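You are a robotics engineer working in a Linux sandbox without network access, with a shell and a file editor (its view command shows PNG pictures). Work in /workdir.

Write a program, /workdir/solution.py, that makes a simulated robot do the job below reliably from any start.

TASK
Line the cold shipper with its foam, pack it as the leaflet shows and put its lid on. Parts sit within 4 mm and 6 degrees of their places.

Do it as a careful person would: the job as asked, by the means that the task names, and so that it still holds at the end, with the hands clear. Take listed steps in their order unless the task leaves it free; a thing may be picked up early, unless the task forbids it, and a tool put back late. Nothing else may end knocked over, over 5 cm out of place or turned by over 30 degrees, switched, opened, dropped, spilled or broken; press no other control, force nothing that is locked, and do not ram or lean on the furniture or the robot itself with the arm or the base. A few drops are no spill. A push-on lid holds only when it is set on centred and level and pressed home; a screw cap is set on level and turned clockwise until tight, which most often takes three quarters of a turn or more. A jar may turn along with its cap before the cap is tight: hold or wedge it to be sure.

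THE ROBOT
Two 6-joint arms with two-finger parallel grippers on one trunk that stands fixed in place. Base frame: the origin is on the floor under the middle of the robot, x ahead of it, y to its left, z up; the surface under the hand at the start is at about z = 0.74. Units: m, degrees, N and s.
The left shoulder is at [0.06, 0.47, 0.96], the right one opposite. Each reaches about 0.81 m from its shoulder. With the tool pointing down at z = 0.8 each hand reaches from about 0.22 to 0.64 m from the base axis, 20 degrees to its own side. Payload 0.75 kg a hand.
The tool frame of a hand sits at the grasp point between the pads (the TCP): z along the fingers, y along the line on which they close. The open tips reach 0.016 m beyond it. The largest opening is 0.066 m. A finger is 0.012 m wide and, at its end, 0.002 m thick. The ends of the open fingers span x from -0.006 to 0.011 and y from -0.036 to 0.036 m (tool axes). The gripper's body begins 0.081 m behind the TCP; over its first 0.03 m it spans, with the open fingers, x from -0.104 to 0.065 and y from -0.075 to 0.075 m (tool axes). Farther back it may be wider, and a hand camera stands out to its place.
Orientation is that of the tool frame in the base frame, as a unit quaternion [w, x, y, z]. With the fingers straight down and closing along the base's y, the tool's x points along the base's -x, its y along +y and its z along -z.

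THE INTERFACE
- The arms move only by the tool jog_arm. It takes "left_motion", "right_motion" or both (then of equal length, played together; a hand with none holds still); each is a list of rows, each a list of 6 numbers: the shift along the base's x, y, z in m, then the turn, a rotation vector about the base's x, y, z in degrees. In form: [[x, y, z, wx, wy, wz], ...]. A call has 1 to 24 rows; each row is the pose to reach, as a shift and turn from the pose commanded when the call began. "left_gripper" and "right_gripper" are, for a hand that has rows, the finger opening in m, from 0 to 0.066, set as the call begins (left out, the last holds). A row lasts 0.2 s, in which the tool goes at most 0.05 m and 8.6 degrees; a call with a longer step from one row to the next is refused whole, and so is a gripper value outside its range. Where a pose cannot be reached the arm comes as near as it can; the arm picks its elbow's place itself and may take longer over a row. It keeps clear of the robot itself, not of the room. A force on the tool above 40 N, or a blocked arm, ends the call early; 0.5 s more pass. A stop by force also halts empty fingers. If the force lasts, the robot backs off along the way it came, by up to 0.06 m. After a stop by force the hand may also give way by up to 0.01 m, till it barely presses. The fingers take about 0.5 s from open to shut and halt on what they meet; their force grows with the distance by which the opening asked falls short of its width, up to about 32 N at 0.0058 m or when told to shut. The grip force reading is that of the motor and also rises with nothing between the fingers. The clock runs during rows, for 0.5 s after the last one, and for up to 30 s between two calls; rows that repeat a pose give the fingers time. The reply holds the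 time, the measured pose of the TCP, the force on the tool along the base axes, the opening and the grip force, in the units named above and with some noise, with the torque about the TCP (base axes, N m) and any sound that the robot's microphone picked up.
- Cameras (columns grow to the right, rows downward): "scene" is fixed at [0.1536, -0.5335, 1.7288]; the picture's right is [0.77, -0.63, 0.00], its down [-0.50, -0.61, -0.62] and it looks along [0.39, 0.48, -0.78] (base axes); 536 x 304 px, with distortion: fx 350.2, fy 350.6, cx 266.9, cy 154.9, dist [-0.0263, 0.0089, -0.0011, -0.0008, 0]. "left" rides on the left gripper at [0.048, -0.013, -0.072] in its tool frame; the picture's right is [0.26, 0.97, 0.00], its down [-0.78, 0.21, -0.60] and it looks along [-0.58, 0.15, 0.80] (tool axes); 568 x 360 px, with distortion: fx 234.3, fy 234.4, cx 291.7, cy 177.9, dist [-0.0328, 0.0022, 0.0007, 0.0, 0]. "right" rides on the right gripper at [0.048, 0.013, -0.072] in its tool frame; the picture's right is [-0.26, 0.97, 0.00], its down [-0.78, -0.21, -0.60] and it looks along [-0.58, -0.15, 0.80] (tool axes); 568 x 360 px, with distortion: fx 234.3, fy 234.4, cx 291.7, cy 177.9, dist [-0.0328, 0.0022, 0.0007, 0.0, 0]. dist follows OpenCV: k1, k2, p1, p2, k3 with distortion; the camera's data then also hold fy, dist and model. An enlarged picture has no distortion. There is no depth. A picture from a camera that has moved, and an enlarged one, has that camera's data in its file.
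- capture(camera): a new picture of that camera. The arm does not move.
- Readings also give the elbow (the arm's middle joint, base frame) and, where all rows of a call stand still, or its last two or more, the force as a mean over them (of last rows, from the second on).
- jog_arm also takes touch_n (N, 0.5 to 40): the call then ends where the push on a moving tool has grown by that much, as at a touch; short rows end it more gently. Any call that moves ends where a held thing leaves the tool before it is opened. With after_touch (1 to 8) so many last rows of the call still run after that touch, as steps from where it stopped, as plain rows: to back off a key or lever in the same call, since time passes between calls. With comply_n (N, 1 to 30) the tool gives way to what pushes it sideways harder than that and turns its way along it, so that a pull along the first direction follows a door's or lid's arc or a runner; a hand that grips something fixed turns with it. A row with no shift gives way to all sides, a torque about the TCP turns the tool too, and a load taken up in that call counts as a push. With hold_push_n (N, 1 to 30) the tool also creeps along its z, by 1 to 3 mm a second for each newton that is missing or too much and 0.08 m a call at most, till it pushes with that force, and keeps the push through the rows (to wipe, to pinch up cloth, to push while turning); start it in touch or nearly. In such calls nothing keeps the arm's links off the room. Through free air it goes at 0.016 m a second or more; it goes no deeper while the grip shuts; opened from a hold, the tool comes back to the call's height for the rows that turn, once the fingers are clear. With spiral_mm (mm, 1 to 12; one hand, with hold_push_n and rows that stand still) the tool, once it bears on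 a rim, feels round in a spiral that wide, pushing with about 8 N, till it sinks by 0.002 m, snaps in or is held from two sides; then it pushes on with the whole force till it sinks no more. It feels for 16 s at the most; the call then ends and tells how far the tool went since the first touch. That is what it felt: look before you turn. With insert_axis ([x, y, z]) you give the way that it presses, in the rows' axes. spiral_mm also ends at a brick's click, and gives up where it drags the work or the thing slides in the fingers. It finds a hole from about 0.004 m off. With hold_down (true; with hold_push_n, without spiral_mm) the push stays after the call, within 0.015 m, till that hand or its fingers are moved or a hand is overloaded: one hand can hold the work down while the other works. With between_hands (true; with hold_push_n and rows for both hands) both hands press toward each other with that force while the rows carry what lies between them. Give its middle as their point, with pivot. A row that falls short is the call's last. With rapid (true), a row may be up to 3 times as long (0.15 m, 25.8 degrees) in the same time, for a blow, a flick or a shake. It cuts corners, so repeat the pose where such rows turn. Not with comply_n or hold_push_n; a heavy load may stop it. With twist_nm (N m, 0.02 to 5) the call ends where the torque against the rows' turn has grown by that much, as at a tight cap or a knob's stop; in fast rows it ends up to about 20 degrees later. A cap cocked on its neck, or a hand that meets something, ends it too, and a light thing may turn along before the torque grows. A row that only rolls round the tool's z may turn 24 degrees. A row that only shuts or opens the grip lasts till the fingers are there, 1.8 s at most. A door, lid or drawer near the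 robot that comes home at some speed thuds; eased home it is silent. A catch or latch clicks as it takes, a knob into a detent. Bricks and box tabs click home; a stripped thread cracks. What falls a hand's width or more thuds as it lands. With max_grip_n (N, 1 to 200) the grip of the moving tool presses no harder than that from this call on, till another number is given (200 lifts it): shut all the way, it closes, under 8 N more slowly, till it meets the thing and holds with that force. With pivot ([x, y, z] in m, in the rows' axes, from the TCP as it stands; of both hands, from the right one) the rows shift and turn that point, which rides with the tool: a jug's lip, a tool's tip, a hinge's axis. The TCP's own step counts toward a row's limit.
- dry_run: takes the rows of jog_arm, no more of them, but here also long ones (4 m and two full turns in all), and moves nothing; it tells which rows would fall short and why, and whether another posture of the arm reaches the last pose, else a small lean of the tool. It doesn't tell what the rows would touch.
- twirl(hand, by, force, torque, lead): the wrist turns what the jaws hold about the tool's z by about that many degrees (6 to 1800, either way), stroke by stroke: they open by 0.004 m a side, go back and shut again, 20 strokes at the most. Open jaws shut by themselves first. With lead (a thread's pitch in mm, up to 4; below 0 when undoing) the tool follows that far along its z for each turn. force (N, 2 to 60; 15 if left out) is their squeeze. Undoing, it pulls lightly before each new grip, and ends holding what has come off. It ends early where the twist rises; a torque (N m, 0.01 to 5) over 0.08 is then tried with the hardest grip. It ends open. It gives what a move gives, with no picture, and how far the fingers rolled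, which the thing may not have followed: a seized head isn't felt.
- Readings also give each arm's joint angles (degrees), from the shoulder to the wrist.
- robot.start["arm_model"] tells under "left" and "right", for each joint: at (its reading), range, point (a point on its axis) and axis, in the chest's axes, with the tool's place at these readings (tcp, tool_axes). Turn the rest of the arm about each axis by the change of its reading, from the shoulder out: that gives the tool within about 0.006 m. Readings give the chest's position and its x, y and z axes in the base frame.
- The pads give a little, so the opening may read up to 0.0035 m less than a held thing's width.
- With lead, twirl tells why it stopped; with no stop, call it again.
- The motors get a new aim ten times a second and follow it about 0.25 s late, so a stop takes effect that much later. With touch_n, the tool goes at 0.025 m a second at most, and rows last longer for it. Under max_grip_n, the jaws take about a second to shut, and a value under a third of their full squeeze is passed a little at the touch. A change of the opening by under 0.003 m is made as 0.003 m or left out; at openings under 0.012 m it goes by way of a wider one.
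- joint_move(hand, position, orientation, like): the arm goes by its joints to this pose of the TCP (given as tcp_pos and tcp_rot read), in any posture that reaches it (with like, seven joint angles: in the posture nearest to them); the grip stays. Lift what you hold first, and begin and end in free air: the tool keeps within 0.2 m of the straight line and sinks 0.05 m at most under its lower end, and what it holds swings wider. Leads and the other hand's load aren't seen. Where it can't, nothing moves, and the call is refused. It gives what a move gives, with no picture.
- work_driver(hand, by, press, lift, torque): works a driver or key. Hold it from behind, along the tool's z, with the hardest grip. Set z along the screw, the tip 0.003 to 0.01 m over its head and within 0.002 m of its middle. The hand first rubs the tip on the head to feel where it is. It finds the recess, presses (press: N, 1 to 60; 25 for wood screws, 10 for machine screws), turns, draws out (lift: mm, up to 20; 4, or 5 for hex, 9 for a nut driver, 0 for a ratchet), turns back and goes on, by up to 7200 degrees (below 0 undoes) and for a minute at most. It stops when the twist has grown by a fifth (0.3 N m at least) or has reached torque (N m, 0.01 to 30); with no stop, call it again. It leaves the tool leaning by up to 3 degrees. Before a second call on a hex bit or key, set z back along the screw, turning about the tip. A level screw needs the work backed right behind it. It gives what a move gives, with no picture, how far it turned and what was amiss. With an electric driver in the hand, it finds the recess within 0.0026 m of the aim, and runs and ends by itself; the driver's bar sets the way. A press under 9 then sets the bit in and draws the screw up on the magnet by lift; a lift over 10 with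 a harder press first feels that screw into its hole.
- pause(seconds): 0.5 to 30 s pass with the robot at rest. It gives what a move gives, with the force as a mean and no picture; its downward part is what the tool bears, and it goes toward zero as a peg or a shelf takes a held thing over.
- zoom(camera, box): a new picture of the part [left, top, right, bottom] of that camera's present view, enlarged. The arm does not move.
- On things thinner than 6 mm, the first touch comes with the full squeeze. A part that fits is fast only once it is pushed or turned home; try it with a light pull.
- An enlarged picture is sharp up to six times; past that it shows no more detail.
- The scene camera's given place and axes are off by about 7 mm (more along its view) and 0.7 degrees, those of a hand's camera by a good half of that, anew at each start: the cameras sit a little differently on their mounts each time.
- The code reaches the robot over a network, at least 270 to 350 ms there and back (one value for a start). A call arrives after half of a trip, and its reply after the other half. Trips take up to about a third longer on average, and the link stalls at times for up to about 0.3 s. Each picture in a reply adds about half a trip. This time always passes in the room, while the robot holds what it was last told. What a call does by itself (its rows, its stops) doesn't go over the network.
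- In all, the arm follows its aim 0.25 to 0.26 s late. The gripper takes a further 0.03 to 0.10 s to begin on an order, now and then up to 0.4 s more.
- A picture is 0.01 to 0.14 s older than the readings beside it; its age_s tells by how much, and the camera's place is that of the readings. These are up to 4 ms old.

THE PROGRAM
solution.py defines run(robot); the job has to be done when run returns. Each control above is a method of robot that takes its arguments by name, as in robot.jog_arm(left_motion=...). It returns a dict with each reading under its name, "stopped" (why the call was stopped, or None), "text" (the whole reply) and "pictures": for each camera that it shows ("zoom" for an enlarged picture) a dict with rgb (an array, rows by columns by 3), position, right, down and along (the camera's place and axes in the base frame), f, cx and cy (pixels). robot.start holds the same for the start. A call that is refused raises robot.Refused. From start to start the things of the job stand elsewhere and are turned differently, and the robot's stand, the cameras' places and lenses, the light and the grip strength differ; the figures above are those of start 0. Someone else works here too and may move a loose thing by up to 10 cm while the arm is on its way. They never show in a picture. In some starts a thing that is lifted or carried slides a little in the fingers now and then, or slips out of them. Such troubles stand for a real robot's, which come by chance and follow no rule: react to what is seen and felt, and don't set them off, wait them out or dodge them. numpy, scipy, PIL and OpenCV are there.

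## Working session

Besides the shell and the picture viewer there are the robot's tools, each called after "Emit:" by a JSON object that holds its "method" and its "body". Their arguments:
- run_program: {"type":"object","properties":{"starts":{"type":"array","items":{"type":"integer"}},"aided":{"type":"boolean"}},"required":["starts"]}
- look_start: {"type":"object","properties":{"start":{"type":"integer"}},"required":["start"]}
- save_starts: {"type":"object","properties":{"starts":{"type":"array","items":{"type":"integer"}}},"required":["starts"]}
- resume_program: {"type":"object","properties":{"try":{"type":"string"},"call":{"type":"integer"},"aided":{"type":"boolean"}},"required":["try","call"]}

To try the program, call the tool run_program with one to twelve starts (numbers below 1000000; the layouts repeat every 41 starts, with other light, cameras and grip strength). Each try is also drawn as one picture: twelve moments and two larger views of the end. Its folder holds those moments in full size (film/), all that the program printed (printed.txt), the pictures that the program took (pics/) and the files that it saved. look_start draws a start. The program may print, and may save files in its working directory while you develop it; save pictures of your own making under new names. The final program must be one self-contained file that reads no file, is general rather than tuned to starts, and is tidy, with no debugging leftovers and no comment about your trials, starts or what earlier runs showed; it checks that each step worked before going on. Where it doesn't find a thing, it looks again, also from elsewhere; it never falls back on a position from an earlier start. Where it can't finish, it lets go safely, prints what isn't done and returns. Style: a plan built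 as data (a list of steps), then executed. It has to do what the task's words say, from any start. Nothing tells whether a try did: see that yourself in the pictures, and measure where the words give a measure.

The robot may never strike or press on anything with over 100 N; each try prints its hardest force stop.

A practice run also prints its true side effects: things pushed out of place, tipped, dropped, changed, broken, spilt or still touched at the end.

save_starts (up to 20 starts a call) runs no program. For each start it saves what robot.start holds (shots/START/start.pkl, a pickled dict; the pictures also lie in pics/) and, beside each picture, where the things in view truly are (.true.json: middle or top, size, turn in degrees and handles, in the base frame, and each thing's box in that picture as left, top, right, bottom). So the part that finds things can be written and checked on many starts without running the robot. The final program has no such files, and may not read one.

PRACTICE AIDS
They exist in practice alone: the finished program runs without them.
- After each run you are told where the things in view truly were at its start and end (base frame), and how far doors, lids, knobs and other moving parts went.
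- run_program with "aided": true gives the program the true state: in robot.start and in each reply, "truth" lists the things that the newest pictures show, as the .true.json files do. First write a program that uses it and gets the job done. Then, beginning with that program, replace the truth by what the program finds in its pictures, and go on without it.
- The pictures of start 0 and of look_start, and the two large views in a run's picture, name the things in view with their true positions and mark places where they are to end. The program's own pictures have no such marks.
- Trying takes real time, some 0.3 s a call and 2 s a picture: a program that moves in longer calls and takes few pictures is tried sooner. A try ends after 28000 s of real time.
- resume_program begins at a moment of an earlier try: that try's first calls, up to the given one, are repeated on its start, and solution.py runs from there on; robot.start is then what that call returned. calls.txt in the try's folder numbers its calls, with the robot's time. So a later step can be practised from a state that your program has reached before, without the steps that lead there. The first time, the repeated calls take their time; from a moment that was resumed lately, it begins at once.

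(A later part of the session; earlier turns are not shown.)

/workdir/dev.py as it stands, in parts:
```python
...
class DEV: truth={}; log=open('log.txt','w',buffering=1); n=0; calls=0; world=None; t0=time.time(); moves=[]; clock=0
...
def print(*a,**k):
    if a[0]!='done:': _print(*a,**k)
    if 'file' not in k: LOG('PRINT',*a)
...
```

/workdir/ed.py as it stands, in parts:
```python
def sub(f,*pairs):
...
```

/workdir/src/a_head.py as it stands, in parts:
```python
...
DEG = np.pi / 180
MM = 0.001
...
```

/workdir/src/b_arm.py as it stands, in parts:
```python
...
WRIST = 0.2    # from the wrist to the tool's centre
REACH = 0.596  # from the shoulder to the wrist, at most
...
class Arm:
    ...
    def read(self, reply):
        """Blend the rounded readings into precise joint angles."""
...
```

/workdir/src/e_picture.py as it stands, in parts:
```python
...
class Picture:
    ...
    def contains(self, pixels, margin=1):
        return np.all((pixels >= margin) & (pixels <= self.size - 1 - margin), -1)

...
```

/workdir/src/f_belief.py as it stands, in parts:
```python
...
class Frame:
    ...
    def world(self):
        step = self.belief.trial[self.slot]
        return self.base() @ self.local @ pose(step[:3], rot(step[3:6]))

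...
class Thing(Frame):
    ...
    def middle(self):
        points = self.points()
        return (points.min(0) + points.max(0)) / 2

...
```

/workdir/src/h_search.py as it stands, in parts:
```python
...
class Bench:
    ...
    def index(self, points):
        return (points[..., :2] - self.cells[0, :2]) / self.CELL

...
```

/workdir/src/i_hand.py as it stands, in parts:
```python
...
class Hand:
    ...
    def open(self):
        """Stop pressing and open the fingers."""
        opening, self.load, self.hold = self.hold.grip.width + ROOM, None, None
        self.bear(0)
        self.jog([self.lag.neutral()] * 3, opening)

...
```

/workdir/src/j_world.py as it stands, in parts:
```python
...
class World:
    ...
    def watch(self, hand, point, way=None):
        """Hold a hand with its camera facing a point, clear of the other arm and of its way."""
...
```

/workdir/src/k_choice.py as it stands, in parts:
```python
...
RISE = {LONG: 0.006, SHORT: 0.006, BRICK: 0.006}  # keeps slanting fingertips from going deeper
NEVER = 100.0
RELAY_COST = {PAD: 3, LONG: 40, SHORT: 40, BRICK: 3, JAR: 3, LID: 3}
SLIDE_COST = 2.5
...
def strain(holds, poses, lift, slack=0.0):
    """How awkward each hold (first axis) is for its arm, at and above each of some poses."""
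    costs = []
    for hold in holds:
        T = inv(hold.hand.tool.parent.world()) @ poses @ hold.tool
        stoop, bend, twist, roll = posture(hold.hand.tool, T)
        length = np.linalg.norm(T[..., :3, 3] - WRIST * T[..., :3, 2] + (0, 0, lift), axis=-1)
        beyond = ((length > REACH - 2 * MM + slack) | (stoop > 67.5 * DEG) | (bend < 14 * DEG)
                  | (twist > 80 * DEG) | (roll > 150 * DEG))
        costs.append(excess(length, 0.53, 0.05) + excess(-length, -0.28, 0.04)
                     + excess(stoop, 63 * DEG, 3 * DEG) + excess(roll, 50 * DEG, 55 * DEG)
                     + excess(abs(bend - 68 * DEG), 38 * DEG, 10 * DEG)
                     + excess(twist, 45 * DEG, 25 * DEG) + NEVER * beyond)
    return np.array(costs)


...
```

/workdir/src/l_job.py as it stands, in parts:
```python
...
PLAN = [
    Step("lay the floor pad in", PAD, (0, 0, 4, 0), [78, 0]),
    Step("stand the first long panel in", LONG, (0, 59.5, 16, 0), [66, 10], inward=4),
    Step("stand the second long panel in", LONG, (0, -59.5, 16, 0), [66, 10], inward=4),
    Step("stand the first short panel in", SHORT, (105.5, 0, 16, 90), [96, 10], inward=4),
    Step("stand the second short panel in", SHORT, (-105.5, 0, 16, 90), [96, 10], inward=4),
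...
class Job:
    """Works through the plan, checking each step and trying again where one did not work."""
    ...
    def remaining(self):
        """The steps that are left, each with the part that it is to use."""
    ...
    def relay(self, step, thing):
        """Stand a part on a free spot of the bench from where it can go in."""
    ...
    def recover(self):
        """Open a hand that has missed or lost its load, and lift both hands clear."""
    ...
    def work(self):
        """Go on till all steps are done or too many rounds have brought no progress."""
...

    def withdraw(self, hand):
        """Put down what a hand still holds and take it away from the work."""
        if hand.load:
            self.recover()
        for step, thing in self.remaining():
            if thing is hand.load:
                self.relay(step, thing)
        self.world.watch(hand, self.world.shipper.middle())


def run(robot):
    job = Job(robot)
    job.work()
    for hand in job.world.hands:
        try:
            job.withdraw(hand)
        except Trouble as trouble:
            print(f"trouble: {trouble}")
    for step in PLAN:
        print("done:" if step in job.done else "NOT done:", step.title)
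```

```bash
cd /workdir && cat src/a_head.py src/b_arm.py; ls runs | tail -5; cat build.py
```

```text
"""Line a cold shipper with foam, pack it as its leaflet shows and put the lid on."""
from collections import Counter, namedtuple
from itertools import product

import cv2
import numpy as np
from scipy import ndimage
from scipy.spatial import ConvexHull
from scipy.spatial.distance import cdist
from scipy.spatial.transform import Rotation

DEG = np.pi / 180
MM = 0.001
TABLE = 0.74
HANDS = ("left", "right")


# ---------------------------------------------------------------- rigid poses

def rot(vector):
    return cv2.Rodrigues(np.asarray(vector, float))[0]


def rotvec(matrix):
    return Rotation.from_matrix(matrix).as_rotvec()


def pose(position=(0, 0, 0), axes=None):
    T = np.eye(4)
    T[:3, 3] = position
    if axes is not None:
        T[:3, :3] = axes
    return T


def flat(x, y, yaw, z=TABLE):
    return pose((x, y, z), rot((0, 0, yaw)))


def inv(T):
    return pose(-T[:3, :3].T @ T[:3, 3], T[:3, :3].T)


def apply(T, points):
    """Points carried by a pose, or by each of an array of poses."""
    shift = T[:3, 3] if T.ndim == 2 else T[..., None, :3, 3]
    return np.asarray(points, float) @ T[..., :3, :3].swapaxes(-1, -2) + shift


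def moved(T, step):
    """T shifted by step[:3] and turned about its own origin by step[3:], in base axes."""
    return pose(T[:3, 3] + step[:3], rot(step[3:]) @ T[:3, :3])


def between(A, B):
    """The step that takes pose A to pose B."""
    return np.r_[B[:3, 3] - A[:3, 3], rotvec(B[:3, :3] @ A[:3, :3].T)]


def distance(A, B):
    """How far apart two poses are, a radian counting as a tenth of a metre."""
    return np.linalg.norm(between(A, B) * np.repeat([1, 0.1], 3))


def raised(T, height):
    return pose((0, 0, height)) @ T


def yaw_of(T):
    return np.arctan2(T[1, 0] - T[0, 1], T[0, 0] + T[1, 1])


def wrap(angle, period=2 * np.pi):
    return (angle + period / 2) % period - period / 2


def unit(vector):
    vector = np.asarray(vector, float)
    return vector / np.maximum(np.linalg.norm(vector, axis=-1, keepdims=True), 1e-12)


def excess(value, free, scale):
    return (np.maximum(value - free, 0) / scale) ** 2


def grid(*axes):
    return np.stack(np.meshgrid(*axes, indexing="ij"), -1).reshape(-1, len(axes))


DOWN = np.diag([-1.0, 1.0, -1.0])


def tool_pose(position, heading=0.0, lean=0.0, slant=0.0):
    """Fingers down, the camera facing `heading`; `lean` swings the tips that way, `slant` aside."""
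    return pose(position, rot((0, 0, heading)) @ rot((slant, 0, 0)) @ rot((0, -lean, 0)) @ DOWN)

# ---------------------------------------------------------------- the arms

class Trouble(Exception):
    """A step did not work out."""


JOINTS = [0, 1, 3, 4, 5, 6]
OPEN = 0.066
ARM_RADIUS = 0.045
WRIST = 0.2    # from the wrist to the tool's centre
REACH = 0.596  # from the shoulder to the wrist, at most
CRANK = 11.3 * DEG  # the bend in the upper arm


class Arm:
    """Kinematics and readings of one arm."""

    def __init__(self, hand, start):
        model = start["arm_model"][hand]
        chest = np.round(start["chest position"], 2)
        self.hand = hand
        self.zero = np.array(model["at"])[JOINTS] * DEG
        self.limits = np.array(model["range"])[JOINTS] * DEG + [4 * DEG, -4 * DEG]
        self.limits[[1, 2, 4], [1, 0, 0]] = np.array([69, 24, 6]) * DEG
        self.points = np.array(model["point"])[JOINTS] + chest
        self.axes = unit(np.array(model["axis"])[JOINTS])
        self.shoulder = self.points[1]
        axes = Rotation.from_matrix(np.array(model["tool_axes"]).T).as_matrix()
        self.home = pose(np.array(model["tcp"]) + chest, axes)
        self.command = self.home.copy()
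        self.read(start)

    def chain(self, q):
        """Tool pose, and a point on each joint's axis with that axis."""
        R, t, points, axes = np.eye(3), np.zeros(3), [], []
        for point, axis, angle in zip(self.points, self.axes, q - self.zero):
            points.append(R @ point + t)
            axes.append(R @ axis)
            R = R @ rot(axis * angle)
            t = points[-1] - R @ point
        return pose(t, R) @ self.home, np.array(points), np.array(axes)

    def fk(self, q):
        return self.chain(q)[0]

    def jacobian(self, q):
        T, points, axes = self.chain(q)
        return T, np.c_[np.cross(axes, T[:3, 3] - points), axes].T

    def stretch(self, wrist):
        """Angles of shoulder and elbow for places of the wrist, given from the shoulder."""
        length = np.minimum(np.linalg.norm(wrist, axis=-1), REACH)
        bones = np.linalg.norm(self.points[[2, 4]] - self.points[[1, 2]], axis=1)
        half = np.arccos(length / bones.sum())
        return np.arccos(wrist[..., 2] / length) - half - CRANK, 2 * half + CRANK

    def seed(self, T):
        """Rough joint angles for a pose, with the elbow up and the wrist bent down."""
        wrist = apply(T @ inv(self.home), self.points[4]) - self.shoulder
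        shoulder, elbow = self.stretch(wrist)
        bearing = np.arctan2(wrist[1], wrist[0])
        sense = np.sign(self.axes[0, 2])
        roll = wrap(bearing - yaw_of(T @ pose(axes=DOWN)))
        return np.array([sense * bearing, shoulder, elbow, 0, max(np.pi - shoulder - elbow, 0.5),
                         sense * roll])

    def ik(self, T, q=None):
        """Joint angles that read as pose T, or None."""
        q = self.seed(T) if q is None else q.copy()
        for _ in range(25):
            here, J = self.jacobian(q)
            error = between(here, T)
            if np.abs(error).max() < 2e-5:
                q[5] = wrap(q[5])
                return q
            step = np.linalg.solve(J.T @ J + 1e-6 * np.eye(6), J.T @ error)
            q += step * min(1, 0.35 / np.abs(step).max())
            q[2] = max(q[2], 15 * DEG)
        return None

    def allows(self, q):
        return np.all(q >= self.limits[:, 0]) and np.all(q <= self.limits[:, 1])

    def read(self, reply):
        """Blend the rounded readings into precise joint angles."""
        angles = np.array(reply[self.hand + "_joint angles"])[JOINTS] * DEG
        w, *xyz = reply[self.hand + "_tcp_rot"]
        told = pose(reply[self.hand + "_tcp_pos"], Rotation.from_quat([*xyz, w]).as_matrix())
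        T, J = self.jacobian(angles)
        weight = 1 / np.repeat([0.15 * MM, 0.12 * DEG], 3)
        A = np.r_[J * weight[:, None], np.eye(6) / (0.04 * DEG)]
        b = np.r_[between(T, told) * weight, np.zeros(6)]
        self.q = angles + np.linalg.lstsq(A, b, rcond=None)[0]
        self.reading = self.fk(self.q)
        self.width = reply[self.hand + "_width"]


class Lag:
    """How far an arm's soft joints trail their commands, by sag and by friction."""

    WEIGHTS = np.array([5.44, 6.85, 2.83])  # newtons that hang on the elbow, wrist and tool
    GIVE = np.array([0, 0.206, 0.201, 0.96, 0.59, 0]) * DEG  # sag for a newton metre
    FRICTION = np.array([0.3, 0.164, 0.366, 0.095, 0.087, 0.266]) * DEG
    BINDING = np.array([0, 0.476, 0.164, 0, 0, 0])  # how friction grows with the sag
    LESSON = np.repeat([3 * MM, 0.6 * DEG], 3)  # the most that one move teaches

    def __init__(self, arm):
        self.arm, self.rest, self.load = arm, arm.q, 0.0
        self.side, self.offset = np.zeros(6), np.zeros(6)

    def neutral(self):
        """The command that leaves the arm where it is without pushing on anything."""
        self.rest, self.side = self.arm.q, np.zeros(6)
        return self.lead(self.rest)

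    def lead(self, q):
        """The commanded pose that takes the joints on to q."""
        self.side = np.clip(self.side + (q - self.rest) / (0.03 * DEG), -1, 1)
        self.rest = q
        T, points, axes = self.arm.chain(q)
        levers = np.cross(axes, np.r_[points[[2, 4]], [T[:3, 3]]][:, None] - points)[..., 2]
        levers *= np.arange(6) < [[2], [3], [6]]
        sag = self.GIVE * ((self.WEIGHTS + (0, 0, self.load)) @ levers)
        friction = self.FRICTION + self.BINDING * np.abs(sag)
        return moved(self.arm.fk(q + sag + self.side * friction), self.offset)

    def learn(self, miss):
        """Make up in part for what a move through free air has left over."""
        self.offset += 0.2 * np.clip(miss, -self.LESSON, self.LESSON)
022_start27
023_start12
023_start16
024_start10
024_start22
import glob,sys
s=''.join(open(f).read() for f in sorted(glob.glob('/workdir/src/*.py')))
for extra in sys.argv[1:]: s+='\n\n'+open(f'/workdir/{extra}.py').read()
open('/workdir/solution.py','w').write(s); print(len(s.split('\n')),'lines')
import ast,builtins,symtable
src=''.join(open(f).read() for f in sorted(glob.glob('/workdir/src/*.py')))
top=symtable.symtable(src,'s','exec'); G={x.get_name() for x in top.get_symbols() if x.is_assigned() and x.get_name()[0].isupper() or x.is_imported() or x.is_namespace()}
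def walk(t):
    for c in t.get_children():
        for x in c.get_symbols():
            n=x.get_name()
            if c.get_type()=='function' and x.is_local() and n in G: print('shadow',n,'in',c.get_name(),c.get_lineno())
            if x.is_global() and n not in G and not hasattr(builtins,n): print('undefined',n,'in',c.get_name())
        walk(c)
walk(top)
import re
for n in sorted(set(re.findall(r'def (\w+)',src))|G):
    if len(re.findall(r'\b'+n+r'\b',src))<2 and n!='run': print('unused',n)
print('long lines',[i+1 for i,l in enumerate(src.split('\n')) if len(l)>100])
```

```bash
cd /workdir && grep -n "robot's body" runs/*/log.txt | cut -c1-260 | head -12; grep -n "def balls" -A14 src/f_belief.py; grep -n "def rays" -A8 src/e_picture.py; grep -n "rays" dev.py src/*.py | head
```

```text
runs/024_start10/log.txt:127:[79 162] TEXT jog_arm ["right hand out of reach, approached as far as the arm can: row 4 (row 4: the arm would meet the robot's body; short by 0.006 m and 0.0 degrees)"]
runs/024_start10/log.txt:141:[87 173] TEXT jog_arm ["right hand out of reach, approached as far as the arm can: row 5 (row 5: the arm would meet the robot's body; short by 0.011 m and 0.0 degrees)"]
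runs/024_start10/log.txt:156:[95 184] TEXT jog_arm ["right hand out of reach, approached as far as the arm can: row 4 (row 4: the arm would meet the robot's body; short by 0.006 m and 0.0 degrees)"]
runs/024_start10/log.txt:171:[103 195] TEXT jog_arm ["right hand out of reach, approached as far as the arm can: row 4 (row 4: the arm would meet the robot's body; short by 0.008 m and 0.0 degrees)"]
139:    def balls(self, q=None):
140-        """Centres of balls that together stand for the arm, as it is or at other readings."""
141-        T, points, _ = self.chain() if q is None else self.arm.chain(q + self.offsets)
142-        knots = np.array([points[1] - (0, 0, 0.1), *points[[1, 2, 4]], apply(T, (0, 0, -0.13))])
143-        return np.linspace(knots[:-1], knots[1:], 7).reshape(-1, 3)
144-
145-    def sweep(self, q):
146-        """Points that the arm and its hand pass on the way to other readings."""
147-        return np.concatenate([np.r_[self.balls(via), [self.at(via)[:3, 3]]]
148-                               for via in np.linspace(self.q, q, 4)])
149-
150-    def absorb(self, trial):
151-        super().absorb(trial)
152-        self.offsets += trial[self.offset_slot]
153-
66:    def rays(self, pixels):
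67-        """Base-frame directions, of unit depth, through some pixels."""
68-        plane = (pixels - self.centre) / self.f
69-        for _ in range(4):
70-            plane += (pixels - self.pixels(plane)) / self.f
71-        return np.c_[plane, np.ones(len(plane))] @ self.camera.world()[:3, :3].T
72-
73-    def contains(self, pixels, margin=1):
74-        return np.all((pixels >= margin) & (pixels <= self.size - 1 - margin), -1)
dev.py:91:        R=[p.camera.belief.cast(eye,p.rays(px+d)) for d in ((0,0),(5,0),(-5,0),(0,5),(0,-5))]
dev.py:93:        P=eye+R[0][0][:,None]*p.rays(px); ok&=(R[0][3]>0)|(np.linalg.norm(P-DEV.world.shipper.middle(),axis=1)<0.22)&(P[:,0]>0.36)&(P[:,0]<0.6)
src/c_shapes.py:39:    def cross(self, eye, rays):
src/c_shapes.py:40:        """Where rays enter and leave, and through which planes."""
src/c_shapes.py:41:        speed = rays @ self.planes[:, :3].T
src/c_shapes.py:66:    def hit(self, eye, rays):
src/c_shapes.py:67:        """How far along the rays this solid is met, and the surface normals there."""
src/c_shapes.py:68:        t, out, face, _ = self.body.cross(eye, rays)
src/c_shapes.py:71:            first, last, _, face = hollow.cross(eye, rays)
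src/e_picture.py:66:    def rays(self, pixels):
```

```bash
cd /workdir && cat dev.py | head -150; cat src/d_parts.py
```

```text
# ---- dev instrumentation
import time,pickle,os,traceback
np.set_printoptions(suppress=True,linewidth=200)
class DEV: truth={}; log=open('log.txt','w',buffering=1); n=0; calls=0; world=None; t0=time.time(); moves=[]; clock=0
def LOG(*a): print('[%d %.0f]'%(DEV.calls,DEV.clock),*a,file=DEV.log)
TN={'cold shipper':SHIPPER,'foam floor pad':PAD,'long foam panel':LONG,'short foam panel':SHORT,'ice brick':BRICK,'frozen pesto jar':JAR,'shipper lid':LID}
U6=np.repeat([MM,DEG],3)
def F(v,n=1): return '('+' '.join('%.*f'%(n,x) for x in np.ravel(v))+')'
def terr(th):
    if not isinstance(th,Thing): return ''
    c=apply(th.world(),(0,0,th.kind.size[2]/2)); ts=[t for t in DEV.truth if TN.get(t['name']) is th.kind and 'centre' in t]
    if not ts: return ''
    t=min(ts,key=lambda t:np.linalg.norm(c-t['centre']))
    return 'err%s yaw %.1f tilt %.1f/%s'%(F((c-t['centre'])/MM),wrap(yaw_of(th.world())-(t['yaw']+90*(th.kind is BRICK))*DEG,2*np.pi/len(th.kind.turns))/DEG*(th.kind is not JAR),np.arccos(min(1,th.world()[2,2]))/DEG,t.get('tilt'))
class Spy:
    def __init__(s,r): s.r=r; s.start=r.start; s.Refused=r.Refused
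    def __getattr__(s,n):
        def f(**kw):
            r=getattr(s.r,n)(**kw); DEV.calls+=1; DEV.clock=r.get('clock',DEV.clock)
            if r.get('truth') and r.get('pictures'): DEV.truth=r['truth']
            ex=[l for l in r['text'].split('\n') if l and not l.startswith(('stops so far','left_','right_','chest','clock','left joints','right joints'))]
            if ex and n not in('capture','zoom') and not ex[0].startswith('The arm went'): LOG('TEXT',n,ex)
            return r
        return f
def patch(cls,name):
    def deco(f):
        old=getattr(cls,name); setattr(cls,name,lambda self,*a,**k:f(old,self,*a,**k))
    return deco
os.makedirs('v',exist_ok=True)
@patch(Picture,'__init__')
def _(old,self,data,camera):
    old(self,data,camera); self.id=DEV.n; DEV.n+=1; self.data=data; self.over=np.array(data['rgb'],np.uint8)
    cv2.imwrite('v/%03d.jpg'%self.id,self.over[...,::-1])
@patch(Fit,'__init__')
def _(old,self,belief,frames,pictures,**k):
    old(self,belief,frames,pictures,**k)
    if frames[0].name=='finger' and self.good() or not self.support: return
    belief.trial=self.trial; e=terr(frames[0]); belief.trial=np.zeros(len(self.trial))
    LOG('  fit',frames[0].name,['%s%d'%(p.camera.name[0],p.id) for p in pictures],'q%.2f w%.2f s%.0f z%.1f'%(self.quality,self.weakest,self.support,self.surprise),'' if self.good() else 'BAD','d'+F(self.trial[frames[0].slot][:6]/U6),'sq%.2f'%(frames[0].squash+self.trial[frames[0].slot][6]) if frames[0].squash else '',e)
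    if len(frames)>1 and frames[0].name!='finger' and self.good():
        ow,bo=self.gather('owner'),self.gather('bold'); mm=np.minimum(self.match/0.5,1)
        ww=np.where(bo,1,.3); LOG('  mem',' '.join('%s:%d/%d'%(f.name[:2],100*np.average(mm[ow==i],weights=ww[ow==i]),ww[ow==i].sum()) for i,f in enumerate(frames) if (ow==i).any()),*['UNSEEN '+f.name for f in self.unseen])
    if not self.good(0.7) and self.support>0 and os.path.exists('/workdir/DUMP'):
        pickle.dump((belief,frames,[(p.data,p.camera) for p in pictures],k),open('v/f%03d_%s.pkl'%(pictures[0].id,frames[0].name.replace(' ','_')),'wb'))
    j=0
    for o in self.outlines:
        m=self.match[j:j+len(o.points)]; j+=len(m); p=o.picture
        for u,mm,b in zip(p.pixels(o.plane),m,o.bold): cv2.circle(p.over,tuple(int(v) for v in u*16),12,((255,255,0) if b else (0,255,255)) if mm>0.25 else (255,0,0),-1,cv2.LINE_AA,4)
        cv2.imwrite('v/%03d.jpg'%p.id,p.over[...,::-1])
@patch(Hand,'glide')
def _(old,self,T,*a,**k):
    q0=self.arm.q; p0=self.tool.world(); m=old(self,T,*a,**k)
    LOG(' glide',self.name[0],F(T[:3,3]/MM,0),'by',F((T-p0)[:3,3]/MM,0),'miss',F(m/U6),'F',F(self.reply[self.name+'_wrist_force'],0),'w%.1f'%(self.arm.width/MM))
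    DEV.moves.append((self.name,q0,self.joints(T),self.arm.ik(self.arm.command,self.arm.q),self.arm.q,k.get('free',True),self.load and self.load.name,self.reply[self.name+'_wrist_force']+self.reply[self.name+'_wrist_torque']))
    return m
@patch(World,'search')
def _(old,self,thing,picture,*a,**k):
    r=old(self,thing,picture,*a,**k); LOG('search',thing.name,picture.id,*((F(r[0][:2,3],3),'%.0f'%(yaw_of(r[0])/DEG)) if r else ('none',))); return r
@patch(World,'__init__')
def _(old,self,r): DEV.world=self; old(self,r)
def rel(world,th):
    """estimated and true pose of a thing in the shipper's frame"""
    B=world.shipper.world(); L=inv(B)@th.world()@pose((0,0,th.kind.size[2]/2)); c=(B@L)[:3,3]
    b=[t for t in DEV.truth if t['name']=='cold shipper' and 'centre' in t]; ts=[t for t in DEV.truth if TN.get(t['name']) is th.kind and 'centre' in t]
    s='est'+F(L[:3,3]/MM)+' yaw %.1f tilt %.1f'%(wrap(yaw_of(L),np.pi/2)/DEG,np.arccos(min(1,L[2,2]))/DEG)
    if b and ts:
        b=b[0]; t=min(ts,key=lambda t:np.linalg.norm(c-t['centre'])); y=yaw_of(B)+wrap(b['yaw']*DEG-yaw_of(B),np.pi)
        s+=' true'+F(apply(inv(flat(*b['centre'][:2],y)),t['centre'])/MM)+' yaw %.0f tilt %s'%(wrap(t['yaw']-b['yaw'],90),t.get('tilt'))
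    return s
@patch(Job,'check_load')
def _(old,self,hand,*p):
    r=old(self,hand,*p); LOG('REL',rel(self.world,hand.load)); return r
@patch(Job,'release')
def _(old,self,hand,host=None):
    th=hand.load; r=old(self,hand,host)
    if host: LOG('PLACED',th.name,rel(self.world,th))
    return r
@patch(Job,'grasp')
def _(old,self,thing,hold,**k):
    T=thing.world()@hold.tool
    LOG('GRASP',thing.name,hold.hand.name,F(T[:3,3],3),'head %.0f lean %.0f w%.0f'%(np.arctan2(-T[0,1],T[1,1])/DEG,np.arccos(-T[2,2])/DEG,hold.grip.width/MM)); return old(self,thing,hold,**k)
DEV.colours=[]
@patch(World,'pictures')
def _(old,self,*a):
    DEV.pending=old(self,*a); return DEV.pending
DEV.pending=[]
@patch(Hand,'jog')
def _(old,self,*a,**k):
    for p in DEV.pending:
        px=np.random.uniform(8,p.size-9,(1500,2)); eye=p.camera.world()[:3,3]
        R=[p.camera.belief.cast(eye,p.rays(px+d)) for d in ((0,0),(5,0),(-5,0),(0,5),(0,-5))]
        ok=np.all([(r[1]==R[0][1])&(r[3]==R[0][3]) for r in R],0)&(R[0][3]>=0)
        P=eye+R[0][0][:,None]*p.rays(px); ok&=(R[0][3]>0)|(np.linalg.norm(P-DEV.world.shipper.middle(),axis=1)<0.22)&(P[:,0]>0.36)&(P[:,0]<0.6)
        f=p.features()[px[:,1].astype(int),px[:,0].astype(int)]
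        DEV.colours.append((p.id,p.camera.name,R[0][1][ok].astype(np.int8),f[ok].astype(np.float16)))
    DEV.pending=[]
    return old(self,*a,**k)
_print=print
def print(*a,**k):
    if a[0]!='done:': _print(*a,**k)
    if 'file' not in k: LOG('PRINT',*a)
_run=globals().get('run')
def run(robot):
    try: _run(Spy(robot))
    except Exception: print(*[l for l in traceback.format_exc().split('\n') if l[:4]!='    ' and not l.endswith((' _','<lambda>'))][-6:])
    pickle.dump(DEV.colours,open('colours.pkl','wb')); pickle.dump(DEV.moves,open('moves.pkl','wb'))
    print('calls',DEV.calls,'pics',DEV.n,'clock %.0f real %.0f cpu %.0f'%(DEV.clock,time.time()-DEV.t0,time.process_time()))


# ---------------------------------------------------------------- the things of the job

# Where the fingers pinch, the headings that the hand may have there, the thickness between the
# fingers, whether the faces are flat, how much less this hold is liked than the best one, and
# how far the fingers slant against the faces.
Grip = namedtuple("Grip", "point headings width plane cost slant")
ALONG = np.array([0, 180]) * DEG
ACROSS = np.array([90, 270]) * DEG
AROUND = np.arange(0, 360, 15) * DEG


def grip(point, headings, width, plane=True, cost=0.0, slant=0):
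    return Grip(np.array(point) * MM, headings, width * MM, plane, cost, slant * DEG)


class Kind:
    """Shape of a thing, with `grips` to carry it by and `tugs` to slide it over the bench by.

    Its x runs along it and its origin is in the middle of its foot."""

    def __init__(self, name, solids, grips=(), tugs=(), turns=ALONG, soft_axis=None, weight=0.1):
        self.name, self.solids, self.grips, self.tugs = name, solids, grips, tugs or grips
        self.turns, self.soft_axis, self.weight = turns, soft_axis, weight
        self.points = np.concatenate([solid.points for solid in solids])
        self.size = _, width, height = np.ptp(self.points, axis=0)
        on_side = pose((0, height / 2, width / 2), rot((90 * DEG, 0, 0)))
        self.rests = [np.eye(4), on_side] if width < height else [np.eye(4)]


def panel(name, length):
    rings = (length - 6, 12, 0), (length, 18, 5), (length, 18, 90), (length - 4, 14, 96)
    return Kind(name, [Solid(FOAM, block(*rings))], [grip((0, 0, 83), ALONG, 18)], soft_axis=1)


LONG = panel("long foam panel", 229)
SHORT = panel("short foam panel", 99)
RACK_SLOTS = [(kind, pose((x * MM, y * MM, 0))) for kind, x, y in (
    (LONG, 0, 0), (LONG, 0, 55), (SHORT, 64, -55), (SHORT, -64, -55))]
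RACK = Kind("rack", [
    Solid(CARD, block((252, 150.5, 0), (252, 150.5, 15.5)), [
        apply(slot, block(*((kind.size[0] / MM + 2, 20, z) for z in (0, 15.5))))
        for kind, slot in RACK_SLOTS])], turns=[0])
SHIPPER = Kind("cold shipper", [
    Solid(CARD, block((237, 145, 0), (237, 145, 82)), [block((231, 139, 4), (231, 139, 82))])],
    tugs=[spot for side in (-1, 1) for spot in (
        grip((side * 117, 0, 60), ACROSS, 3, cost=0.5),
        *(grip((x, side * 71, 60), ALONG, 3, cost=abs(x) / 50) for x in (-75, 0, 75)),
        *(grip((x, side * 61.5, 68), ALONG, 22, cost=3) for x in (-36, 36)))])
PAD = Kind("foam floor pad", [
    Solid(FOAM, block((223, 131, 0), (229, 137, 5), (229, 137, 12))),
    Solid(TRAY, block((192.5, 100.5, 12), (192.5, 100.5, 21)),
          [drum((56, 12), (56, 21), at=(side * 36, 0)) for side in (-1, 1)]
          + [block((24, 86, 12), (24, 86, 21), at=(side * 80, 0)) for side in (-1, 1)]),
    Solid(FOAM, block((11.5, 71.5, 21), (11.5, 71.5, 86), (7.5, 67.5, 88)))],
    [grip((0, 0, 64), ACROSS, 12)], soft_axis=0)
BRICK = Kind("ice brick", [
    Solid(ICE, block((79, 17, 0), (84, 22, 4), (84, 22, 68), (73, 16.5, 74.5), corner=4)),
    Solid(FOAM, drum((17.2, 74.5), (17.2, 89), sides=16))],
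    [grip((0, 0, 56), ALONG, 22), grip((0, 0, 84.5), AROUND, 17, False, 1.0)], weight=1.5)
JAR = Kind("pesto jar", [
    Solid(PESTO, drum((48, 0), (54, 4), (54, 69))), Solid(CAP, drum((54, 69), (54, 81.2)))],
    [grip((0, 0, 68), [0], 54, False)], turns=AROUND, weight=2.0)
LID = Kind("shipper lid", [
    Solid(CARD, block((239, 147, 0), (239, 147, 32))),
    Solid(FOAM, block((99, 15.6, 45.6), (99, 15.6, 54.5), (96, 12.6, 56))),
    *(Solid(FOAM, block((8.6, 14, 32), (8.6, 14, 45.6), at=(side * 44.6, 0))) for side in (-1, 1))],
    [grip((0, 0, 46), ALONG, 16)],
    [grip((0, 0, 49 + abs(slant) / 8), ALONG, 17, cost=abs(slant) / 10, slant=slant)
     for slant in range(-40, 41, 8)], weight=0.6)

# The hand, in the tool frame: where it pinches, its body, its camera and a finger's sections.
PINCH = np.array([2, 0, 8]) * MM
GRIPPER = [Solid(ROBOT, block((70, 170, -150), (70, 170, -85)), exact=False),
           Solid(ROBOT, block((70, 60, -130), (70, 60, -80), at=(-70, 0)), exact=False),
           Solid(ROBOT, block((40, 70, -120), (40, 70, -64), at=(50, 0)), exact=False)]
FINGER_TIP = (16, 0.8, 10.8, 1.6), (-20, -5.2, 19.9, 11.6)
FINGER_ROOT = (-20, -3, 20, 14), (-33, -4, 31, 24), (-50, -6, 31, 27), (-80, -9, 22, 30)


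def finger(side):
    return [Solid(ROBOT, MM * np.array([(x, side * y, z) for z, *xs, thick in sections
                                        for x in xs for y in (0.4, thick)]), exact=exact)
            for sections, exact in ((FINGER_TIP, True), (FINGER_ROOT, False))]
```

```bash
cd /workdir && sed -n 108,130p runs/024_start10/log.txt | grep -v "fit\|mem" | cut -c1-200; python3 - <<'E'
import pickle,numpy as np
m=pickle.load(open('/workdir/runs/024_start10/moves.pkl','rb'))
for x in m[-14:]: print(x[0],np.degrees(x[2]).round(0),x[6])
E
ls runs/024_start10/film | head -20
```

```text
[64 132]  glide r (348 -413 823) by (1 1 -11) miss (-0.2 0.4 -0.6 0.1 0.2 0.2) F (2 -0 3) w65.5
[65 135]  glide r (348 -413 774) by (-0 0 -49) miss (1.1 0.4 -1.0 0.2 -0.2 0.1) F (-1 -1 3) w65.5
[68 138]  glide r (348 -413 797) by (0 0 25) miss (-0.7 -0.2 -0.9 -0.2 0.3 -0.2) F (1 0 -7) w52.4
[69 140]  glide r (349 -413 884) by (0 0 86) miss (0.2 0.6 -0.1 0.1 0.0 -0.1) F (0 0 -7) w52.4
[72 155]  glide r (270 -47 923) by (-78 366 40) miss (2.2 -1.0 1.3 -0.3 0.2 -0.7) F (1 -12 2) w52.4
[76 155] REL est(23.7 -166.3 151.8) yaw 16.5 tilt 0.2 true(24.0 -167.9 155.0) yaw 43 tilt 2
[77 160]  glide r (270 -47 832) by (3 3 -91) miss (-0.6 -0.8 -2.9 0.2 0.4 0.1) F (-1 -11 6) w52.4
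[78 160] REL est(22.7 -161.6 63.5) yaw 16.3 tilt 0.4 true(22.7 -163.9 67.0) yaw 43 tilt 1
[79 162] TEXT jog_arm ["right hand out of reach, approached as far as the arm can: row 4 (row 4: the arm would meet the robot's body; short by 0.006 m and 0.0 degrees)"]
[80 163] PRINT trouble the right hand fell short
[81 166]  glide r (273 -45 924) by (0 0 89) miss (-0.3 -0.3 1.1 0.1 0.1 0.1) F (-0 -1 -6) w52.4
[81 166] PRINT up 1.0 err(3.3 1.9 83.8) yaw 0.0 tilt 0.7/1
right [ 18.  14. 116. -13.  70. -62.] None
right [ 17.  18. 116. -12.  68. -62.] None
right [ 17.  19. 117. -13.  66. -61.] None
right [ 18.  27. 117. -13.  58. -60.] None
right [ 18.  23. 117. -13.  62. -60.] pesto jar
right [ 18.  11. 114. -12.  76. -63.] pesto jar
right [ 87.  46.  73. -67. 102. 126.] pesto jar
right [ 87.  57.  71. -66.  98. 134.] pesto jar
right [ 86.  47.  72. -68. 103. 126.] pesto jar
right [ 87.  46.  73. -68. 102. 126.] pesto jar
right [ 87.  46.  73. -68. 102. 126.] pesto jar
right [ 89.  46.  74. -74.  92. 123.] pesto jar
right [ 88.  46.  74. -75.  92. 123.] pesto jar
right [ 89.  46.  74. -75.  92. 123.] pesto jar
00_0s.png
01_17s.png
02_38s.png
03_55s.png
04_68s.png
05_87s.png
06_103s.png
07_125s.png
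08_145s.png
09_166s.png
10_181s.png
11_196s.png
```

View /workdir/runs/024_start10/film/10_181s.png

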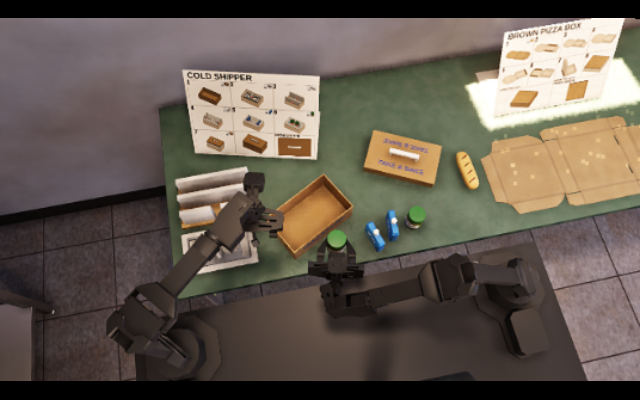

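```bash
cd /workdir && cp -r src old/src_ctx7 && python3 - <<'E'
from ed import sub
sub('src/k_choice.py',
'''        length = np.linalg.norm(T[..., :3, 3] - WRIST * T[..., :3, 2] + (0, 0, lift), axis=-1)
        beyond = ((length > REACH - 2 * MM + slack) | (stoop > 67.5 * DEG) | (bend < 14 * DEG)
                  | (twist > 80 * DEG) | (roll > 150 * DEG))
''','''        wrist = T[..., :3, 3] - WRIST * T[..., :3, 2]
        length = np.linalg.norm(wrist + (0, 0, lift), axis=-1)
        beyond = ((length > REACH - 2 * MM + slack) | (stoop > 67.5 * DEG) | (bend < 14 * DEG)
                  | (twist > 80 * DEG) | (roll > 150 * DEG) | np.all(wrist < DECK, -1))
''',
'''NEVER = 100.0
''','''DECK = (0.18, np.inf, -0.06)  # from a shoulder, where the wrist would meet the robot's trunk
NEVER = 100.0
''')
sub('src/l_job.py',
('''    def withdraw(self, hand):''','''        print("done:" if step in job.done else "NOT done:", step.title)'''),
'''    def withdraw(self, hand):
        """Put down what a hand still holds and take it away from the work."""
        for attempt in range(3):
            try:
                if hand.hold or attempt:
                    self.recover()
                for step, thing in self.remaining():
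                    if thing is hand.load:
                        self.relay(step, thing)
                return self.world.watch(hand, self.world.shipper.middle())
            except Trouble as trouble:
                print(f"trouble: {trouble}")


def run(robot):
    job = Job(robot)
    job.work()
    for hand in job.world.hands:
        job.withdraw(hand)
    for step in PLAN:
        print("done:" if step in job.done else "NOT done:", step.title)''')
s=open('src/e_picture.py').read()
i=s.index('    def rays(self, pixels):'); j=s.index('    def contains(')
rays=s[i:j]
open('src/e_picture.py','w').write(s[:i]+s[j:])
d=open('dev.py').read()
i=d.index('DEV.colours=[]'); j=d.index('_print=print')
d=d[:i]+d[j:]
d=d.replace("pickle.dump(DEV.colours,open('colours.pkl','wb')); ","")
open('dev.py','w').write(d)
E
cat ed.py; tail -28 src/l_job.py; python3 build.py dev
```

```text
def sub(f,*pairs):
    p='/workdir/'+(f if f.endswith('.py') else 'src/'+f+'.py'); s=open(p).read()
    for a,b in zip(pairs[::2],pairs[1::2]):
        if isinstance(a,tuple):
            assert s.count(a[0])==1,(f,a[0],s.count(a[0])); i=s.index(a[0]); j=s.index(a[1],i) if a[1] else len(s); s=s[:i]+b+s[j:]
        else:
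            assert s.count(a)==1,(f,a,s.count(a)); s=s.replace(a,b)
    open(p,'w').write(s)
                troubled = False
            except Trouble as trouble:
                print(f"trouble: {trouble}")
                troubled = True
            rounds = 0 if len(self.done) > most else rounds + 1
            most = max(most, len(self.done))

    def withdraw(self, hand):
        """Put down what a hand still holds and take it away from the work."""
        for attempt in range(3):
            try:
                if hand.hold or attempt:
                    self.recover()
                for step, thing in self.remaining():
                    if thing is hand.load:
                        self.relay(step, thing)
                return self.world.watch(hand, self.world.shipper.middle())
            except Trouble as trouble:
                print(f"trouble: {trouble}")


def run(robot):
    job = Job(robot)
    job.work()
    for hand in job.world.hands:
        job.withdraw(hand)
    for step in PLAN:
        print("done:" if step in job.done else "NOT done:", step.title)        print("done:" if step in job.done else "NOT done:", step.title)
2086 linesTraceback (most recent call last):
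  File "/workdir/build.py", line 7, in <module>
    top=symtable.symtable(src,'s','exec'); G={x.get_name() for x in top.get_symbols() if x.is_assigned() and x.get_name()[0].isupper() or x.is_imported() or x.is_namespace()}
    top = _symtable.symtable(code, filename, compile_type)
  File "s", line 1992
    print("done:" if step in job.done else "NOT done:", step.title)        print("done:" if step in job.done else "NOT done:", step.title)
                                                                           ^^^^^
SyntaxError: invalid syntax
```

```bash
cd /workdir && python3 - <<'E'
s=open('src/l_job.py').read()
l='        print("done:" if step in job.done else "NOT done:", step.title)'
s=s.replace(l+l,l); open('src/l_job.py','w').write(s)
E
tail -5 src/l_job.py; python3 build.py dev; ls DUMP 2>/dev/null; df -h /workdir | tail -1
```

```text
    job.work()
    for hand in job.world.hands:
        job.withdraw(hand)
    for step in PLAN:
        print("done:" if step in job.done else "NOT done:", step.title)
2086 lines
long lines []
/dev/vda        252G  5.7G   76G   7% /
```

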